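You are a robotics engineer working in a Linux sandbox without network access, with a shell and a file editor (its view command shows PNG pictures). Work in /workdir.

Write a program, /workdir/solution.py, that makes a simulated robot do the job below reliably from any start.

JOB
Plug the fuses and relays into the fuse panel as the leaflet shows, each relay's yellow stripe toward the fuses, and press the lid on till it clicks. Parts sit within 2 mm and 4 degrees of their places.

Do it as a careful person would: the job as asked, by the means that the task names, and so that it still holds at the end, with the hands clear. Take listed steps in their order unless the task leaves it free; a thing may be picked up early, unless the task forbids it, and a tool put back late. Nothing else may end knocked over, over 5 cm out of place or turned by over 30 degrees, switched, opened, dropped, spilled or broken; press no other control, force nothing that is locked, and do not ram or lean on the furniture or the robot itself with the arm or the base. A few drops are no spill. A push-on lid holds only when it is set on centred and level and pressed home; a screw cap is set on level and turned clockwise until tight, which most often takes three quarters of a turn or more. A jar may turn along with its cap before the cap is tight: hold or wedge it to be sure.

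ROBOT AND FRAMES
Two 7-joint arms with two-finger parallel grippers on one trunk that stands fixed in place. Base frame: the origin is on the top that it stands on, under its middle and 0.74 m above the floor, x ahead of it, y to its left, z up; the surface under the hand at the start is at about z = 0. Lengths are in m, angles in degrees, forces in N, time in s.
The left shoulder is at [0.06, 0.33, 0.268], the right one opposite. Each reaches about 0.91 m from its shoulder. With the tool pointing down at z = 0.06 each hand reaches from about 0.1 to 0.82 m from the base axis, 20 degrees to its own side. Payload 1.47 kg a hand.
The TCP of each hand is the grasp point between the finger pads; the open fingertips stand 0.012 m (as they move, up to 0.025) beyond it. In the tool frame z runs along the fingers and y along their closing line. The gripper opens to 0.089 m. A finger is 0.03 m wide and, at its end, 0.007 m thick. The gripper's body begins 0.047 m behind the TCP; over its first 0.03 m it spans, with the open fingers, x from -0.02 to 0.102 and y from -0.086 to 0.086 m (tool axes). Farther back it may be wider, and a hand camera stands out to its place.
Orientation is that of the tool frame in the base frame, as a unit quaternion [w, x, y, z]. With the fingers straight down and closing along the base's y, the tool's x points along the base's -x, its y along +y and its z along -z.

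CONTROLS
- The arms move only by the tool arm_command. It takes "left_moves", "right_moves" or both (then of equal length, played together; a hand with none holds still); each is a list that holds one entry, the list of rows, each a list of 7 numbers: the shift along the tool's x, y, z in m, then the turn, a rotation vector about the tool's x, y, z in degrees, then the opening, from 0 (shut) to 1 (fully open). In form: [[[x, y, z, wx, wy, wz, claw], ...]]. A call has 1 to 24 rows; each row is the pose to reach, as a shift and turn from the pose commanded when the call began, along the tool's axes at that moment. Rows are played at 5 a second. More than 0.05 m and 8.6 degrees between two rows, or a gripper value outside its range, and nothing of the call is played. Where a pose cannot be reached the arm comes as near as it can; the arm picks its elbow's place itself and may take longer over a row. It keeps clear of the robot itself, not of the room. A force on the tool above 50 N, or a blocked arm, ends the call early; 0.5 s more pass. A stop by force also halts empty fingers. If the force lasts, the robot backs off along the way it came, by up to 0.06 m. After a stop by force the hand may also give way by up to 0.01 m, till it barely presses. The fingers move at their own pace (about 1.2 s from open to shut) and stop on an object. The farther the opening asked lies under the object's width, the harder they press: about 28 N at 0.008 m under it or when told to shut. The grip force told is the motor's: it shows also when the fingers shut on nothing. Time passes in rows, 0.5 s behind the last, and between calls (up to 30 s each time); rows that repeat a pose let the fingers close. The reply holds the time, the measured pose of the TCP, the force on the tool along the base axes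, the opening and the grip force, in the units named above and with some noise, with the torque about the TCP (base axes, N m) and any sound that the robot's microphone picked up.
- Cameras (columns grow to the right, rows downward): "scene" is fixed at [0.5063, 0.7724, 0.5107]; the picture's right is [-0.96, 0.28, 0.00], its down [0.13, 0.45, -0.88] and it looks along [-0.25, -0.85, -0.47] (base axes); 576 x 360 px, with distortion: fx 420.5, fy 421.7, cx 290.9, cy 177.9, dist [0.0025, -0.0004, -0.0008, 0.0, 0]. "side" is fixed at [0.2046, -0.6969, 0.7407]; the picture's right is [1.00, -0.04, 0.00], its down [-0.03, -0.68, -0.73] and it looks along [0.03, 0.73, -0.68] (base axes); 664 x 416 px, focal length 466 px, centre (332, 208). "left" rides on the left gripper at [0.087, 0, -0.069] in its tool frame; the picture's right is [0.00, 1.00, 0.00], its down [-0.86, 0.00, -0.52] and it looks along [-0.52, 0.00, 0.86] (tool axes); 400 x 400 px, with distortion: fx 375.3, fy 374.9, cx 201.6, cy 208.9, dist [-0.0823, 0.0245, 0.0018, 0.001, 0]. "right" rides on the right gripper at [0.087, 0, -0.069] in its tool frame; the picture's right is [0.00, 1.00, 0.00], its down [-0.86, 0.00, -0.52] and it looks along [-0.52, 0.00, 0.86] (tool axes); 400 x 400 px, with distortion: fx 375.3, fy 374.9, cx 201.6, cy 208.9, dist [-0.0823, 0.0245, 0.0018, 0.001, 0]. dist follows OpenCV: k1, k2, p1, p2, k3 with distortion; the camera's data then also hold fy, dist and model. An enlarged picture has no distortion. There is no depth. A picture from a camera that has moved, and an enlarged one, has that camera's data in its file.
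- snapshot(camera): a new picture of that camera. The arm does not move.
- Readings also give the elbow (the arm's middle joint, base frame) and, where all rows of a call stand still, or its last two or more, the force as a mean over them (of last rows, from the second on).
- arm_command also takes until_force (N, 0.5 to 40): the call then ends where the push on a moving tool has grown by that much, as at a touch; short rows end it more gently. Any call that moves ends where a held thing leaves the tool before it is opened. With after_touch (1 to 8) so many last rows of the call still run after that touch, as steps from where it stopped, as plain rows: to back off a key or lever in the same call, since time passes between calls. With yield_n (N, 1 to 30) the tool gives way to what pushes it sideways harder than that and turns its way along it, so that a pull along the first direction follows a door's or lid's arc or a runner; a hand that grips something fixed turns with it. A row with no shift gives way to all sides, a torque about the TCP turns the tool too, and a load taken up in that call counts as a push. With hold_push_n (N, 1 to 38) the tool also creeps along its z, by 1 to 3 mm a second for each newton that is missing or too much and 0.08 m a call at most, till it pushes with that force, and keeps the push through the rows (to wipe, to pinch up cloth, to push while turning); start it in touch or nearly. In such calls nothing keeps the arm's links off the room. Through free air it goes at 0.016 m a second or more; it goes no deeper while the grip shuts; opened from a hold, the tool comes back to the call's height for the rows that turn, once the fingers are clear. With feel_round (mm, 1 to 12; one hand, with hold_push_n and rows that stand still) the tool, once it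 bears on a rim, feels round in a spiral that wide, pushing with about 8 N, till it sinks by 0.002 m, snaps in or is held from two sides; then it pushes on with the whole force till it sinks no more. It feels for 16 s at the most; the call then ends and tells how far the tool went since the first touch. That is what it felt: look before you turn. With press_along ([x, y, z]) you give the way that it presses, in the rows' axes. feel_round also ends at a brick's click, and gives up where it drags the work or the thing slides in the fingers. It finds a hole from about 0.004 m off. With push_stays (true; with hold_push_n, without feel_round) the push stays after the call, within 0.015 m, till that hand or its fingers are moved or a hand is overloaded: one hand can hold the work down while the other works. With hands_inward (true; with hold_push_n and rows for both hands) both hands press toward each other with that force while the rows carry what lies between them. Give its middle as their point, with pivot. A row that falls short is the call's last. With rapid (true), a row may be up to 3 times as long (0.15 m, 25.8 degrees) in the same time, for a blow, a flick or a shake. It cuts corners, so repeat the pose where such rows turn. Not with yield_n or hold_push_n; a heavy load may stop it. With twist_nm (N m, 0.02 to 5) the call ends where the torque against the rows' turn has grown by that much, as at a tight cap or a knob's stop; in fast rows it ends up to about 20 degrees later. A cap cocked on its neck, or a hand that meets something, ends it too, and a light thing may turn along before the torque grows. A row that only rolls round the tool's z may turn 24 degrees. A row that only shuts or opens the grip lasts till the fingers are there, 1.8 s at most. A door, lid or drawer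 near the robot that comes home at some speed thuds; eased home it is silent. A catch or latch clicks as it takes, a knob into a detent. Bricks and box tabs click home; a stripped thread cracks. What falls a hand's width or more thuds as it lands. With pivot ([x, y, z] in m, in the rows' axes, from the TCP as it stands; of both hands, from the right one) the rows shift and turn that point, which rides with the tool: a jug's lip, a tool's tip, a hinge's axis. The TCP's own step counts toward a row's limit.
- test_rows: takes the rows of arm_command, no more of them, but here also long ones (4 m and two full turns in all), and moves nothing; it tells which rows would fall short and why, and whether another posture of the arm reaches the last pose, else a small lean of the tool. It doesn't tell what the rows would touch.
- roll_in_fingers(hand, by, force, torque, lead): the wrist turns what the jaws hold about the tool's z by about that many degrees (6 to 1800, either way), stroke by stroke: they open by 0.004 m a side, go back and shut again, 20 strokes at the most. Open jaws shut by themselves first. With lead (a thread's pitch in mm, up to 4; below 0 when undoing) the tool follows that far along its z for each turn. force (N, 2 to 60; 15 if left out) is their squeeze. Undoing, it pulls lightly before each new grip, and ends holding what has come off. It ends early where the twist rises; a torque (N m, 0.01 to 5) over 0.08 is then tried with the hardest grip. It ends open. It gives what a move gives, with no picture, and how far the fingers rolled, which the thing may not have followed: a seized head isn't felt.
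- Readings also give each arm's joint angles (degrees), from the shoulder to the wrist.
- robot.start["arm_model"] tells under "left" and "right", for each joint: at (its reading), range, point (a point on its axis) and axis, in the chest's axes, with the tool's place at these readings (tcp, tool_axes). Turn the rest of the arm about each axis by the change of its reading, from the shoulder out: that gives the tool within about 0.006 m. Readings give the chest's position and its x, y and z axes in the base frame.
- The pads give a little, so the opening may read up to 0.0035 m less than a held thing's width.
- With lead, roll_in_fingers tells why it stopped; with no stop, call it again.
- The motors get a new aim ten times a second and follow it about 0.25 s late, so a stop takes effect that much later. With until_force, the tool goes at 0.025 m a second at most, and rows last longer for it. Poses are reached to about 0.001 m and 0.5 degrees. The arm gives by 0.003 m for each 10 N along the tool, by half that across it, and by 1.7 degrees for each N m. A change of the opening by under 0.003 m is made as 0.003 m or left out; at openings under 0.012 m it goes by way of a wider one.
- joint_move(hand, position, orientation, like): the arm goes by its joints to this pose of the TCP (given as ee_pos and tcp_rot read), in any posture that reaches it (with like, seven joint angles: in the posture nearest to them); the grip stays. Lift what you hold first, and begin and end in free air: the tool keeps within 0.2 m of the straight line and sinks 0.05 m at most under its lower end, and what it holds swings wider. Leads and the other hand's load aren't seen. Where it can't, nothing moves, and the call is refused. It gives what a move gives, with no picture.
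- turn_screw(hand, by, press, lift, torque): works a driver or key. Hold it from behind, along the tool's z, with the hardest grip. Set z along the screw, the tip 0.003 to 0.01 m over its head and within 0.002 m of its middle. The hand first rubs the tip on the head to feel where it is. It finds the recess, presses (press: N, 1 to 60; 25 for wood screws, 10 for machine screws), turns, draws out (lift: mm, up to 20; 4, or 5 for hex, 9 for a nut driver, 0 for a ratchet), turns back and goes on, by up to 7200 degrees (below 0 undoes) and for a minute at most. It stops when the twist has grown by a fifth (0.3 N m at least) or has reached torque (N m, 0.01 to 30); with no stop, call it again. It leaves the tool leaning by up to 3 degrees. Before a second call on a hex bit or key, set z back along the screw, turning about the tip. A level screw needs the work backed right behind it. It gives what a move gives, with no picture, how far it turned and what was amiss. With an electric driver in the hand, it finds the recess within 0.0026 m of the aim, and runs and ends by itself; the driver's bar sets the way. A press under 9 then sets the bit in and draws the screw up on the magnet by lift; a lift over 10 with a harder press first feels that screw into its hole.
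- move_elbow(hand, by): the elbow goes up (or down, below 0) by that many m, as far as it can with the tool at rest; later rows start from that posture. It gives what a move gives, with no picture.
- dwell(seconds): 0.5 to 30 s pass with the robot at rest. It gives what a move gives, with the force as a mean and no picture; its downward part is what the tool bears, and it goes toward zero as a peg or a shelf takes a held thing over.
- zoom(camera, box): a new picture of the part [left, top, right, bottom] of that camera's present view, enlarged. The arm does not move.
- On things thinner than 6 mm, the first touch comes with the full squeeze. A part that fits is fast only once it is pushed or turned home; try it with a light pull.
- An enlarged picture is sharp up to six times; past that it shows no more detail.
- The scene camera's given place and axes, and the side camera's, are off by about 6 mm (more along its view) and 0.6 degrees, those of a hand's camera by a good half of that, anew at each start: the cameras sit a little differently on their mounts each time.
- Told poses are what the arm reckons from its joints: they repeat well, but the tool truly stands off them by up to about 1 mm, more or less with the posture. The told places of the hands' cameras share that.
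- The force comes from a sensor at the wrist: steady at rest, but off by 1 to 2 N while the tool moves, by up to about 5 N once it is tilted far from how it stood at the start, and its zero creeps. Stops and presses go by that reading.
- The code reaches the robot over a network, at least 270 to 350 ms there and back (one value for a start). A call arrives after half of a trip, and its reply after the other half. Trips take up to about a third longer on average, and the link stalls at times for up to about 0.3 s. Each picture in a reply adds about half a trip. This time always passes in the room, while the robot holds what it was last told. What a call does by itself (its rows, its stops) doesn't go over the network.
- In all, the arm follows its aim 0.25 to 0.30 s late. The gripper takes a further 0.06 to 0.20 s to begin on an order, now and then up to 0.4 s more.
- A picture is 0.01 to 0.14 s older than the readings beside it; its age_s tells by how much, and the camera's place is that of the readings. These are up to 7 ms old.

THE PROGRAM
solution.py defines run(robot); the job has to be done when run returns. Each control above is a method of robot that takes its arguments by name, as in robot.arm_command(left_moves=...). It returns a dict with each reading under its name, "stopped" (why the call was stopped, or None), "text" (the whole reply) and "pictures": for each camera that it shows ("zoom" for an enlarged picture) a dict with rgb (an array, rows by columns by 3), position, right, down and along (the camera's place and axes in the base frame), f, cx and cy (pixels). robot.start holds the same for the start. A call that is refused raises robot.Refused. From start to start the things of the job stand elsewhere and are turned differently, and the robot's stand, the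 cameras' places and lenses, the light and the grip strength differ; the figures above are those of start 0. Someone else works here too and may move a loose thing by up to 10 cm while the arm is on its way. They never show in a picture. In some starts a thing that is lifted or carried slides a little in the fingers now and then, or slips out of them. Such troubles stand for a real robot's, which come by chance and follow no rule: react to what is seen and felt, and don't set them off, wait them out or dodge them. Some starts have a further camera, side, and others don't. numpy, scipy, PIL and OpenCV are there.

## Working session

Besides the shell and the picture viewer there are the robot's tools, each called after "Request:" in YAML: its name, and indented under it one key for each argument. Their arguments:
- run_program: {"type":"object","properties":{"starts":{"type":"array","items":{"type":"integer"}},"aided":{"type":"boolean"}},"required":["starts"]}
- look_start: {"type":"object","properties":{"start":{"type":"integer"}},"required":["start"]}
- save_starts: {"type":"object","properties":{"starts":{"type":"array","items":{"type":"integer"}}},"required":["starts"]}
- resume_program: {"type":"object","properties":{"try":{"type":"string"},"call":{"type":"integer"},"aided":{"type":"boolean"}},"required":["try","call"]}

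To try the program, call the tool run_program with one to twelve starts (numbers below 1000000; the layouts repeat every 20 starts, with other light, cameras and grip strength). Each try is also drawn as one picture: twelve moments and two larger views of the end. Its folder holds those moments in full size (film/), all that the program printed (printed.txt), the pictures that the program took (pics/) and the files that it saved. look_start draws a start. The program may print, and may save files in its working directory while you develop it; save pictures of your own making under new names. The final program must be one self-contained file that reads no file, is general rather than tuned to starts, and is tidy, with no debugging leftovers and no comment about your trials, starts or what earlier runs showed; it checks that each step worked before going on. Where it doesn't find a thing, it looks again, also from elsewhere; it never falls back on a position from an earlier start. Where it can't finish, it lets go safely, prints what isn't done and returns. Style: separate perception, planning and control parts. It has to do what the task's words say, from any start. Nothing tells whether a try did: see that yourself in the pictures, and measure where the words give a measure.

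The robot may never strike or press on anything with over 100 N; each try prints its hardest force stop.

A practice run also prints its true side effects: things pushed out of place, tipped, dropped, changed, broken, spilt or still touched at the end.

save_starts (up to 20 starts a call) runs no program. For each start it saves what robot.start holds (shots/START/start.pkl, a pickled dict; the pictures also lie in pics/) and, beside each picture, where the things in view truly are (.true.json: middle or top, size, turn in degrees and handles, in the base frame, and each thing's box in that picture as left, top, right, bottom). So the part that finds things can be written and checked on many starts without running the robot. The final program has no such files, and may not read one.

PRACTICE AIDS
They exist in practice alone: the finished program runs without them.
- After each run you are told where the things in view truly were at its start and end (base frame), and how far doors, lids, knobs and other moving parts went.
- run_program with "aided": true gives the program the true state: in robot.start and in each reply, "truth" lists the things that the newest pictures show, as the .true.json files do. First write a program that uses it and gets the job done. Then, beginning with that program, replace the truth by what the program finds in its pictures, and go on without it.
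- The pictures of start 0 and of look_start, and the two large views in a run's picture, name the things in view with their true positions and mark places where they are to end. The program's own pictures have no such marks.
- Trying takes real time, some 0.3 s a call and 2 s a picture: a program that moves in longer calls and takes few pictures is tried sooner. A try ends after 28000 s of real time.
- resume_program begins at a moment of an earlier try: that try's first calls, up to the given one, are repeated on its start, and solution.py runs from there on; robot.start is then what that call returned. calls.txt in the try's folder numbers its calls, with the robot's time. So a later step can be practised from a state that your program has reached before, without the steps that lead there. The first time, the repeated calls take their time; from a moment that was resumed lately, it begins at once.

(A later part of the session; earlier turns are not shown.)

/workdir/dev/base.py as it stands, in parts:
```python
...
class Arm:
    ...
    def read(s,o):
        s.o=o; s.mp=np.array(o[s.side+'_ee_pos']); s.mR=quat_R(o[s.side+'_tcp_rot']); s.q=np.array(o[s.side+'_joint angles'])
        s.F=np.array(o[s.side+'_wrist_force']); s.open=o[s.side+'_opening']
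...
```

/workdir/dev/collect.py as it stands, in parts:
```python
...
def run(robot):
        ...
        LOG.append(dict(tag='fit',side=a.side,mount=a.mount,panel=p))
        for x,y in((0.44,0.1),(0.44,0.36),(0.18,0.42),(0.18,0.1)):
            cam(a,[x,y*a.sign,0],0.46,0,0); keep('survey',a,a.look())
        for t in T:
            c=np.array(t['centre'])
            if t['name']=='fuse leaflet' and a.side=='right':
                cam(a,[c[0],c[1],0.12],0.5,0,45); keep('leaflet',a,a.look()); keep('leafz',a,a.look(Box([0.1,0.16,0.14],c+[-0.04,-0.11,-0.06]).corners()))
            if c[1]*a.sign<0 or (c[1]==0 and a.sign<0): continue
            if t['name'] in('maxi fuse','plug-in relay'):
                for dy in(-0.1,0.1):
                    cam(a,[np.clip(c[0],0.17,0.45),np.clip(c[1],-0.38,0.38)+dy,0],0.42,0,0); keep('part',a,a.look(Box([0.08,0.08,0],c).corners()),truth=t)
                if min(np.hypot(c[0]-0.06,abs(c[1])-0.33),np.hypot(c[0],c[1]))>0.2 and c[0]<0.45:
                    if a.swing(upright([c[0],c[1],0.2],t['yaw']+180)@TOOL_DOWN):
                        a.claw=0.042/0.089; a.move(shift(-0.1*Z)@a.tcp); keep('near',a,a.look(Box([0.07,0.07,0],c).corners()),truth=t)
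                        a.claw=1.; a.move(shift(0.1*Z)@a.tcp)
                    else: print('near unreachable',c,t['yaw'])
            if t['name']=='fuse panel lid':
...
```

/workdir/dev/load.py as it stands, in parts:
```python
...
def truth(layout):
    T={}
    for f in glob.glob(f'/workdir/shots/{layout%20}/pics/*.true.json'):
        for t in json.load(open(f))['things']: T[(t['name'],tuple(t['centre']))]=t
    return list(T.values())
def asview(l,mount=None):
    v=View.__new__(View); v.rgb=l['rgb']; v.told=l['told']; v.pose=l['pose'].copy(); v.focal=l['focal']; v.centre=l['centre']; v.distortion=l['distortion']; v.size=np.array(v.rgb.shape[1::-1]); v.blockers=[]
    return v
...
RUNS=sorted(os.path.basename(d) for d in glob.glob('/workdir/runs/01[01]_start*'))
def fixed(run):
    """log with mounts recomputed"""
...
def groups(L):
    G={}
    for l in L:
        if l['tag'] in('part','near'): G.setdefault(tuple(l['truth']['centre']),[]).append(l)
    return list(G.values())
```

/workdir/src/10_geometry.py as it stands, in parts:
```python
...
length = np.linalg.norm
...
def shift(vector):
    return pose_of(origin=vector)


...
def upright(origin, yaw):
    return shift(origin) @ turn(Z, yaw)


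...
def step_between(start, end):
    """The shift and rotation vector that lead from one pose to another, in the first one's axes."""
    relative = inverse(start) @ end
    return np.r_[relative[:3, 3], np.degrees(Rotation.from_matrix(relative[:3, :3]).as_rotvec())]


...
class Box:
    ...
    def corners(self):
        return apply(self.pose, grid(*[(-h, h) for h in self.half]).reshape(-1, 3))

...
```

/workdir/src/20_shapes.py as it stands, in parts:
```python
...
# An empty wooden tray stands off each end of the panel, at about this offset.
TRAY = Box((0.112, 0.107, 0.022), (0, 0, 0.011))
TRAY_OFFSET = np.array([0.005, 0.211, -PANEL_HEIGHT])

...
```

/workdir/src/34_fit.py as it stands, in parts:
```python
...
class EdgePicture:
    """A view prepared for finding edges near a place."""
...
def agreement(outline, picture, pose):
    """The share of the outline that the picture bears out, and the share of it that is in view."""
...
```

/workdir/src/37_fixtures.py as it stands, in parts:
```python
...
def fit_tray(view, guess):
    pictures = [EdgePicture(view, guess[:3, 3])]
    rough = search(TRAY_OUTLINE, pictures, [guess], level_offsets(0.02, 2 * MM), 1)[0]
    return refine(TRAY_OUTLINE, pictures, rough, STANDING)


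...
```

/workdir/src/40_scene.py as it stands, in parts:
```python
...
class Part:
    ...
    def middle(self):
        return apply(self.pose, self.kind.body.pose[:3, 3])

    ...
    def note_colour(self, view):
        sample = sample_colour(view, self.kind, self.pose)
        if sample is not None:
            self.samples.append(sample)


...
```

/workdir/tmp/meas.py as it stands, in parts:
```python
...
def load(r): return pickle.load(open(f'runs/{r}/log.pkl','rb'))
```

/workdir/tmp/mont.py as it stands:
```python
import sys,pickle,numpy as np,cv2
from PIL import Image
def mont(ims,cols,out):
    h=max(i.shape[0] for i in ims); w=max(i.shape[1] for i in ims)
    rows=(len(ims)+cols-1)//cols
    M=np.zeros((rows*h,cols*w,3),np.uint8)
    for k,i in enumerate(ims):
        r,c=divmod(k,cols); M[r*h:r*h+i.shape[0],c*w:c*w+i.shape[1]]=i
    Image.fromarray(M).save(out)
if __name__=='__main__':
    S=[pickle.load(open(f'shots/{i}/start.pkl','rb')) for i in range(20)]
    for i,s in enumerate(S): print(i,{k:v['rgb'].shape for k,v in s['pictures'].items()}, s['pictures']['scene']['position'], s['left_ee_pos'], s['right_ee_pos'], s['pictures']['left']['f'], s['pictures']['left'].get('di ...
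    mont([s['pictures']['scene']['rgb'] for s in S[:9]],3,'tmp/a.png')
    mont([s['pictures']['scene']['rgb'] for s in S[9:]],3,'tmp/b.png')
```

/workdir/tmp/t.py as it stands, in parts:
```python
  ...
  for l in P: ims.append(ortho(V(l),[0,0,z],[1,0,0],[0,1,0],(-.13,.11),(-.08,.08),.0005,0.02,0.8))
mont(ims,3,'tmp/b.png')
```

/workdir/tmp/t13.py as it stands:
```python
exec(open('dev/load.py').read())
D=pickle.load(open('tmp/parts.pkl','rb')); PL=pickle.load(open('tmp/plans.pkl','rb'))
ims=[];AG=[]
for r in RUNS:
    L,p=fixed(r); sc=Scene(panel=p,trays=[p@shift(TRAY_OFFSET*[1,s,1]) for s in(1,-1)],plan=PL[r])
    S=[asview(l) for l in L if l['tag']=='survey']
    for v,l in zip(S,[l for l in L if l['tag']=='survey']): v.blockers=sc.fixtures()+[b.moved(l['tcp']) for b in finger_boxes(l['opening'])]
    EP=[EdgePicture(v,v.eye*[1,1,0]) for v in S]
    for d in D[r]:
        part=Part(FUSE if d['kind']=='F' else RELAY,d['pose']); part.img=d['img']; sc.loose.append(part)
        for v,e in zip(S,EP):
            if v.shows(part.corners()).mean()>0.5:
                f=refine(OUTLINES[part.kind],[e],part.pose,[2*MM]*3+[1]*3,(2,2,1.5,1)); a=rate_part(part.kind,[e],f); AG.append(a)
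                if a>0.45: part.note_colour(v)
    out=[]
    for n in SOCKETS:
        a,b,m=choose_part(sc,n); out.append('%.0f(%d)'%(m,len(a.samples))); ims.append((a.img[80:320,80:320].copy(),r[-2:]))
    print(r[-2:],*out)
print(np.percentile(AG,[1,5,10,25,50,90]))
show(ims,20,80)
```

View /workdir/start0/pics/000_side.png

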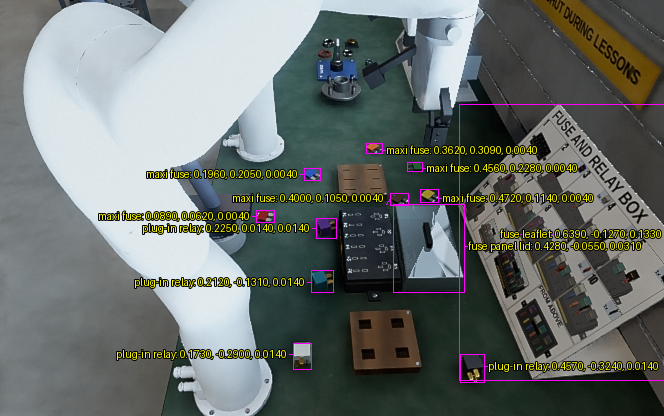

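```bash
cd /workdir && sed -i 's/                if a>0.45: part.note_colour(v)/                if a>0.45: part.note_colour(v)\n        if not part.samples:\n            print("nosample",r,d["kind"],part.middle); g=min(groups(L),key=lambda g:length(np.array(g[0]["truth"]["centre"])[:2]-part.middle[:2])); [part.note_colour(asview(l)) for l in g]/' tmp/t13.py && python3 tmp/t13.py; python3 - <<'E'
exec(open('dev/load.py').read())
print(truth(0)[0])
ims=[]
for k in range(20):
    im=np.full((420,560,3),255,np.uint8)
    P=lambda p:(int(280-p[1]*480),int(380-p[0]*480))
    for t in truth(k):
        c=np.array(t['centre']); 
        if 'size' not in t: continue
        b=Box(t['size'],pose=upright(c,t.get('yaw',0)))
        q=cv2.convexHull(np.array([P(p) for p in b.corners()]))
        col={'maxi fuse':(255,0,0),'plug-in relay':(0,0,255)}.get(t['name'],(90,90,90))
        cv2.polylines(im,[q],True,col,1)
        if t['name'] in('maxi fuse','plug-in relay'): cv2.putText(im,'%d'%(c[2]*1000),P(c+[0,-0.02,0]),0,0.35,col)
    for x,y,r in((0,0,.053),(.06,.33,.066),(.06,-.33,.066)): cv2.circle(im,P((x,y)),int(r*480),(0,0,0))
    cv2.putText(im,str(k),(5,20),0,0.7,(0,0,0),2); ims.append(im)
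mont(ims[:20],4,'tmp/b.png')
E
```

```text
nosample 010_start20 R [ 0.456 -0.321  0.014]
20 25(2) 7(2) 25(1) 7(2) 8(2) 6(2) 30(4) 6(3) 14(3) 30(2)
23 20(2) 5(2) 20(1) 5(1) 6(4) 6(2) 24(4) 6(3) 12(2) 24(1)
nosample 011_start21 R [ 0.404 -0.388  0.014]
nosample 011_start21 R [ 0.341 -0.284  0.016]
nosample 011_start21 R [ 0.402 -0.283  0.013]
21 23(3) 2(1) 31(3) 2(3) 8(3) 6(3) 29(2) 6(2) 12(3) 29(2)
22 24(1) 4(1) 24(2) 4(1) 7(2) 10(2) 30(1) 7(3) 17(2) 30(1)
24 19(1) 7(3) 21(2) 7(1) 6(1) 7(1) 26(2) 6(2) 11(2) 21(2)
25 12(1) 11(4) 22(2) 11(1) 9(2) 10(4) 31(2) 9(2) 19(3) 31(2)
nosample 011_start28 R [ 0.365 -0.17   0.014]
28 31(3) 6(2) 31(1) 6(3) 7(4) 8(2) 35(4) 7(2) 13(1) 31(2)
29 22(2) 5(2) 18(2) 5(3) 6(2) 6(4) 33(2) 6(3) 13(1) 31(2)
nosample 011_start32 R [ 0.452 -0.187  0.014]
32 26(1) 12(2) 26(2) 12(2) 9(2) 10(2) 33(3) 9(3) 11(3) 33(3)
nosample 011_start34 F [0.27  0.208 0.004]
nosample 011_start34 F [0.323 0.187 0.004]
nosample 011_start34 F [0.17  0.142 0.005]
nosample 011_start34 R [ 0.206 -0.317  0.014]
nosample 011_start34 R [ 0.337 -0.526  0.014]
34 27(1) 7(1) 30(2) 7(2) 6(2) 8(3) 29(3) 6(3) 10(2) 24(2)
nosample 011_start35 F [0.091 0.005 0.005]
nosample 011_start35 R [ 0.327 -0.159  0.014]
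nosample 011_start35 R [ 0.078 -0.127  0.015]
35 20(2) 12(2) 26(2) 12(3) 5(1) 10(1) 30(1) 5(2) 15(2) 26(3)
nosample 011_start39 F [0.092 0.108 0.005]
nosample 011_start39 R [ 0.323 -0.296  0.014]
39 14(3) 2(3) 24(2) 2(3) 6(4) 9(2) 26(1) 6(2) 14(4) 26(2)
[0.306 0.352 0.389 0.443 0.524 0.663]
{'name': 'maxi fuse', 'centre': [0.472, 0.114, 0.004], 'size': [0.009, 0.029, 0.034], 'yaw': -44.0, 'tilt': 90, 'foot_top_z': [0.0, 0.009], 'box': [103, 123, 140, 159]}
```

View /workdir/tmp/a.png

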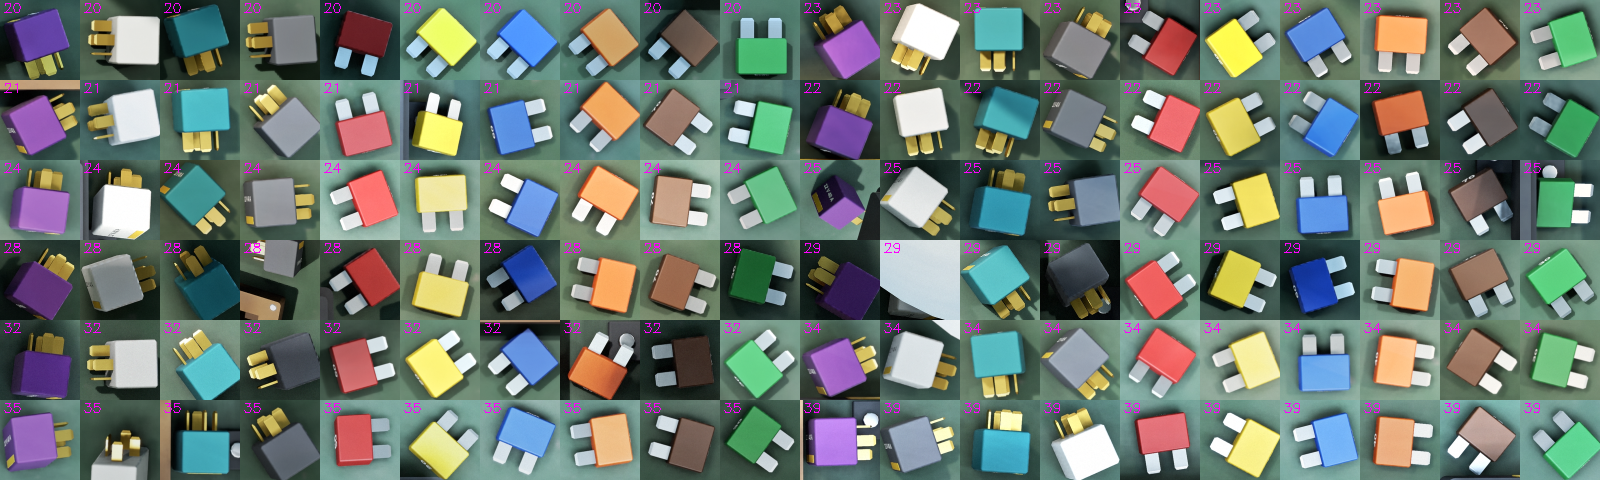

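View /workdir/tmp/b.png

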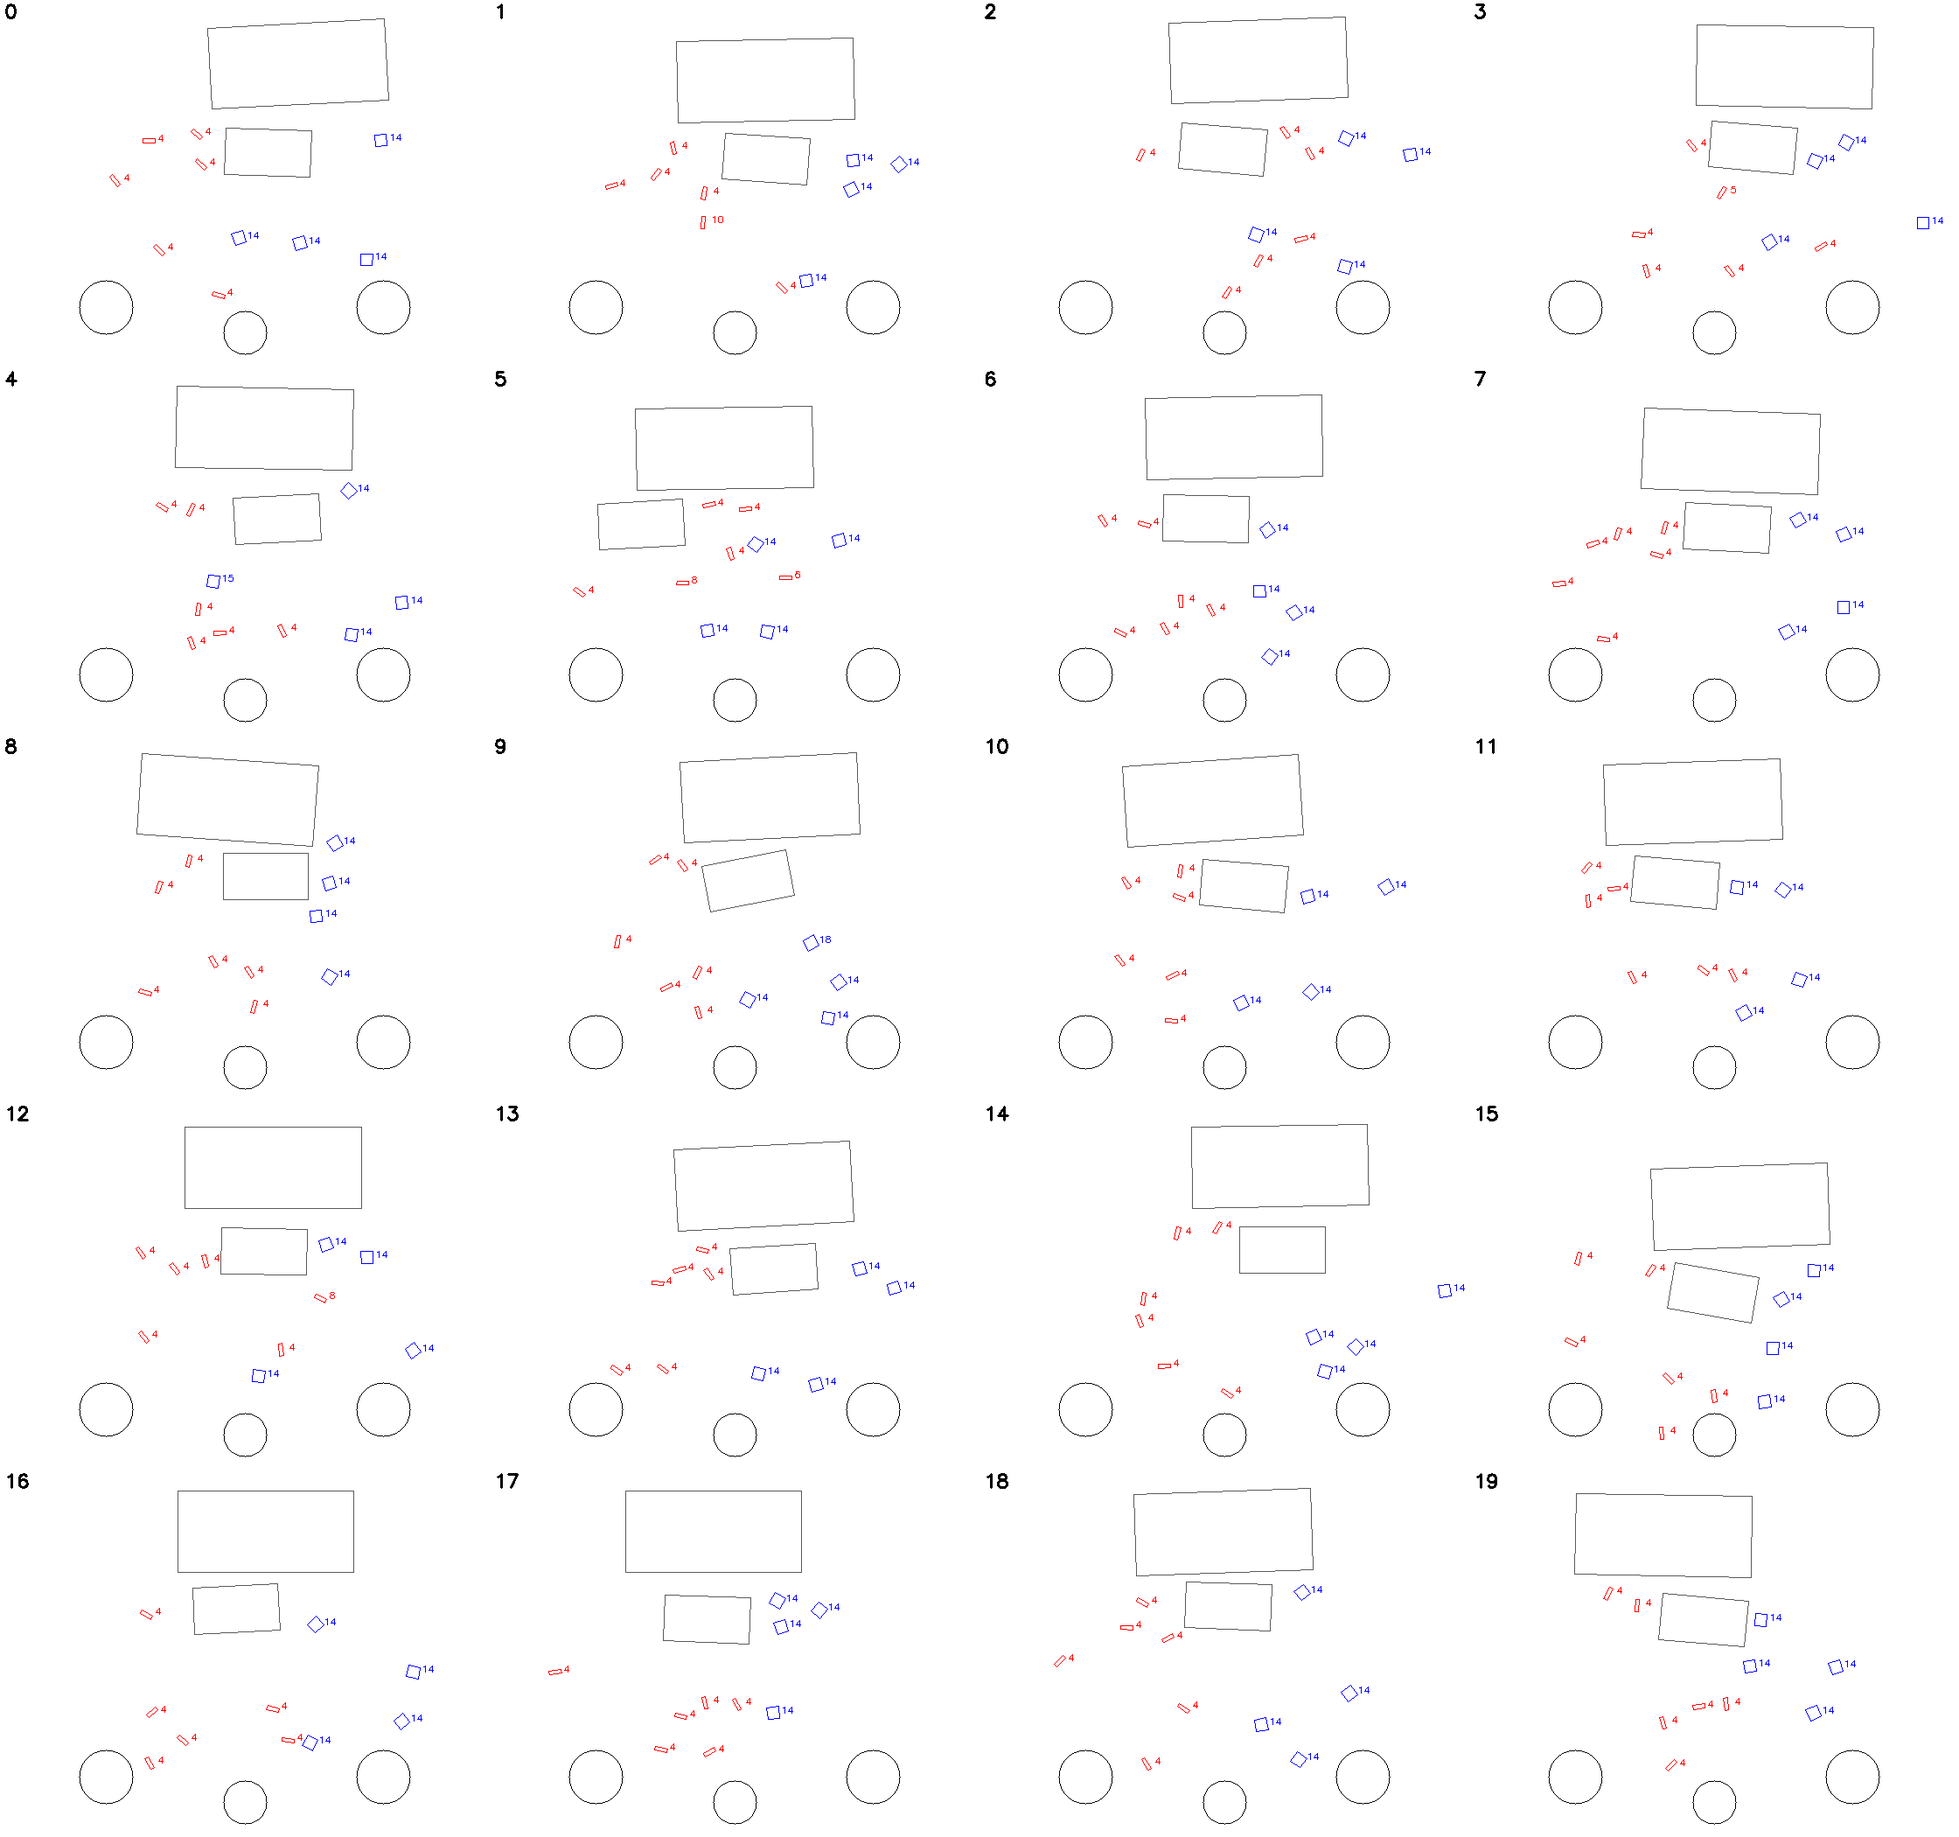

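```bash
cd /workdir && cat > tmp/t14.py <<'E'
exec(open('dev/load.py').read())
D=pickle.load(open('tmp/parts.pkl','rb')); PL=pickle.load(open('tmp/plans.pkl','rb'))
ims=[]
for r in RUNS:
    L,p=fixed(r); out=[]
    for l in L:
        if l['tag']=='tray':
            v=asview(l); s=1 if l['side']=='left' else -1
            g=p@shift(TRAY_OFFSET*[1,s,1]); f=fit_tray(v,g); st=step_between(g,f); out.append('(%.0f %.0f %.0f° %.2f)'%(st[0]*1e3,st[1]*1e3,st[5],agreement(TRAY_OUTLINE,EdgePicture(v,f[:3,3]),f)[0]))
    print(r[-2:],np.round(p[:2,3],3),*out)
for r in RUNS:
    L,p=fixed(r); print(r[-2:],[PL[r][n].astype(int).tolist() for n in('R2','R4')],end=' ')
    for d in D[r]:
        if d['kind']!='R': continue
        part=Part(RELAY,d['pose']); g=min(groups(L),key=lambda g:length(np.array(g[0]["truth"]["centre"])[:2]-part.middle[:2]))
        for l in g: part.note_colour(asview(l))
        c=part.samples[0][0]
        if np.ptp(c)/c.max()<0.3: print('|',*['%d/%d'%(s[0][1],s[1]) for s in part.samples],end=' ')
    print()
E
python3 tmp/t14.py
```

```text
20 [ 0.31  -0.051] (-0 1 0° 0.66) (-1 -14 -0° 0.59) (1 -1 0° 0.65) (0 -5 0° 0.66)
23 [ 0.311 -0.151] (-0 2 -0° 0.66) (-0 7 -0° 0.67) (-1 -5 0° 0.67) (-0 -4 0° 0.69)
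21 [ 0.26  -0.051] (0 1 -0° 0.65) (-1 7 -0° 0.65) (-0 -3 0° 0.65) (-1 -4 0° 0.66)
22 [ 0.31 -0.1 ] (-1 2 -0° 0.66) (-0 7 -0° 0.66) (-0 -5 0° 0.66) (-0 -4 -0° 0.68)
24 [ 0.311 -0.051] (0 3 -0° 0.65) (1 8 -0° 0.65) (-1 -1 -0° 0.66) (-1 -4 -0° 0.69)
25 [0.261 0.001] (-1 2 0° 0.66) (-1 7 0° 0.66) (-0 -2 0° 0.65) (-0 -5 0° 0.65)
28 [ 0.311 -0.05 ] (1 2 0° 0.65) (1 7 0° 0.64) (-1 -1 -0° 0.66) (-1 -4 -0° 0.67)
29 [ 0.311 -0.051] (0 2 -0° 0.65) (-0 8 -0° 0.65) (-0 -5 0° 0.64) (0 -4 0° 0.66)
32 [ 0.311 -0.05 ] (-0 1 -0° 0.66) (-0 7 0° 0.67) (0 -5 0° 0.63) (-0 -4 0° 0.65)
34 [ 0.311 -0.15 ] (-0 2 -0° 0.64) (0 7 0° 0.64) (-0 -5 -0° 0.66) (-0 -4 -0° 0.67)
35 [ 0.21 -0.  ] (-1 1 0° 0.63) (-1 6 0° 0.65) (1 -6 -0° 0.67) (-0 -5 -0° 0.70)
39 [0.311 0.05 ] (0 3 0° 0.64) (-0 8 0° 0.64) (-1 -5 -0° 0.66) (-0 -4 0° 0.68)
20 [[210, 211, 202], [108, 111, 110]] | 231/110 240/115 | 131/121 145/137 
23 [[255, 254, 243], [165, 159, 153]] | 255/125 246/118 238/109 | 139/121 146/126 
21 [[210, 207, 198], [104, 106, 104]] | 236/111 244/120 | 160/145 153/138 134/138 
22 [[194, 193, 185], [99, 102, 99]] | 239/111 214/98 228/104 | 129/113 143/125 
24 [[202, 191, 176], [114, 104, 93]] | 255/115 254/109 227/76 | 155/133 152/133 
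25 [[182, 187, 185], [88, 98, 103]] | 142/96 153/105 | 228/105 230/114 239/120 
28 [[194, 194, 188], [100, 103, 101]] | 132/101 219/95 217/104 | 134/111 149/122 151/124 
29 [[199, 201, 194], [107, 117, 119]] | 217/219 184/52 | 70/54 168/127 68/55 
32 [[187, 189, 186], [92, 96, 100]] | 217/95 234/105 217/98 | 75/113 142/123 
34 [[205, 205, 199], [109, 112, 114]] | 225/106 255/124 | 168/153 170/156 
35 [[122, 137, 139], [40, 49, 54]] | 211/82 206/80 209/80 | 103/81 99/78 91/75 
39 [[196, 195, 187], [94, 95, 92]] | 255/141 255/141 | 165/143 172/148 163/144 
```

```bash
cd /workdir && sed -i 's/TRAY = Box((0.112, 0.107, 0.022)/TRAY = Box((0.112, 0.112, 0.022)/; s/TRAY_OFFSET = np.array(\[0.005, 0.211,/TRAY_OFFSET = np.array([0.005, 0.215,/' src/20_shapes.py && python3 tmp/t14.py | head -12; python3 - <<'E'
import pickle,numpy as np
s=pickle.load(open('/workdir/shots/0/start.pkl','rb'))
for k in('left','right'): print(s['arm_model'][k]['range'])
print(s.keys())
E
cat dev/base.py; sed -n 1,12p runs/009_start0/calls.txt
```

```text
20 [ 0.31  -0.051] (-0 -0 0° 0.89) (-1 -1 -0° 0.83) (1 1 0° 0.90) (0 -2 -0° 0.91)
23 [ 0.311 -0.151] (-0 1 -0° 0.88) (-0 0 -0° 0.68) (-1 0 0° 0.93) (-0 0 0° 0.93)
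21 [ 0.26  -0.051] (0 0 -0° 0.86) (-1 -0 -0° 0.66) (-0 2 0° 0.90) (-1 1 0° 0.90)
22 [ 0.31 -0.1 ] (-1 1 -0° 0.87) (-0 0 -0° 0.67) (-0 0 0° 0.93) (-0 -0 -0° 0.91)
24 [ 0.311 -0.051] (0 1 -0° 0.86) (1 1 -0° 0.67) (-1 1 -0° 0.92) (-1 0 -0° 0.90)
25 [0.261 0.001] (-1 1 0° 0.89) (-1 0 0° 0.68) (-0 0 -0° 0.88) (-0 -0 0° 0.90)
28 [ 0.311 -0.05 ] (1 1 0° 0.86) (1 0 0° 0.67) (-1 1 -0° 0.90) (-1 1 -0° 0.89)
29 [ 0.311 -0.051] (-0 1 -0° 0.88) (-0 0 -0° 0.83) (-0 0 0° 0.89) (0 1 0° 0.84)
32 [ 0.311 -0.05 ] (-0 0 0° 0.88) (-0 0 0° 0.68) (0 0 0° 0.87) (-0 -0 -0° 0.88)
34 [ 0.311 -0.15 ] (-0 1 -0° 0.83) (0 1 0° 0.65) (-0 1 0° 0.92) (-0 0 0° 0.89)
35 [ 0.21 -0.  ] (-1 0 0° 0.84) (-1 -0 0° 0.65) (1 -0 0° 0.94) (-0 -0 0° 0.88)
39 [0.311 0.05 ] (0 2 0° 0.85) (-0 1 0° 0.65) (-1 1 -0° 0.91) (-0 1 0° 0.88)
[[-175.0, 175.0], [-116.0, 118.0], [-175.0, 175.0], [-3.0, 181.0], [-175.0, 175.0], [-95.0, 178.0], [-175.0, 175.0]]
[[-175.0, 175.0], [-116.0, 118.0], [-175.0, 175.0], [-3.0, 181.0], [-175.0, 175.0], [-95.0, 178.0], [-175.0, 175.0]]
dict_keys(['stopped', 'text', 'time_s', 'left_ee_pos', 'left_tcp_rot', 'left_wrist_force', 'left_torque', 'left_opening', 'left_finger_force', 'left_joint angles', 'left_elbow', 'right_ee_pos', 'right_tcp_rot', 'right_wrist_force', 'right_torque', 'right_opening', 'right_finger_force', 'right_joint angles', 'right_elbow', 'chest position', 'chest axes', 'pictures', 'arm_model'])
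import numpy as np, cv2, pickle, time
from scipy.spatial.transform import Rotation as Rot, Slerp
def quat_R(q): return Rot.from_quat([q[1],q[2],q[3],q[0]]).as_matrix()
def R_quat(R):
    q=Rot.from_matrix(R).as_quat(); return [float(q[3]),float(q[0]),float(q[1]),float(q[2])]
def rot(axis,deg):
    a=np.array(axis,float); return Rot.from_rotvec(a/np.linalg.norm(a)*np.radians(deg)).as_matrix()
DOWN=np.diag([-1.,1,-1])
CAM_P=np.array([0.087,0,-0.069]); CAM_A=np.array([-0.518,0,0.8554])
class Arm:
    def __init__(s,robot,side):
        s.r=robot; s.side=side; s.read(robot.start); s.p=s.mp.copy(); s.R=s.mR.copy(); s.claw=1.0
    def read(s,o):
        s.o=o; s.mp=np.array(o[s.side+'_ee_pos']); s.mR=quat_R(o[s.side+'_tcp_rot']); s.q=np.array(o[s.side+'_joint angles'])
        s.F=np.array(o[s.side+'_wrist_force']); s.open=o[s.side+'_opening']
    def go(s,p,R=None,claw=None,step=0.04,astep=8,hold=0,**kw):
        p=np.array(p,float); R=s.R if R is None else R
        if claw is not None: s.claw=claw
        d=np.linalg.norm(p-s.p); rv=Rot.from_matrix(s.R.T@R).as_rotvec()
        n=int(max(1,np.ceil(d/step),np.ceil(np.degrees(np.linalg.norm(rv))/astep)))
        W=[(s.p+(p-s.p)*k/n, s.R@Rot.from_rotvec(rv*k/n).as_matrix()) for k in range(1,n+1)]
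        W+=[W[-1]]*hold
        while W:
            w,W=W[:24],W[24:]
            rows=[[*map(float,s.R.T@(a-s.p)),*map(float,np.degrees(Rot.from_matrix(s.R.T@b).as_rotvec())),float(s.claw)] for a,b in w]
            o=s.r.arm_command(**{s.side+'_moves':[rows]},**kw); s.read(o)
            s.p,s.R=w[-1]
            if o['stopped']:
                s.p=s.mp.copy(); s.R=s.mR.copy(); break
        return o
    def look(s,target,R,dist):
        c=np.array(target)-R@CAM_A*dist
        return s.go(c-R@CAM_P,R)
1 2.4 s joint_move
2 8.8 s joint_move
3 10.8 s arm_command
4 12.3 s arm_command
5 12.6 s snapshot
6 15.0 s arm_command
7 16.1 s arm_command
8 18.0 s arm_command
9 18.3 s snapshot
10 20.6 s arm_command
11 21.0 s snapshot
12 22.9 s arm_command
```

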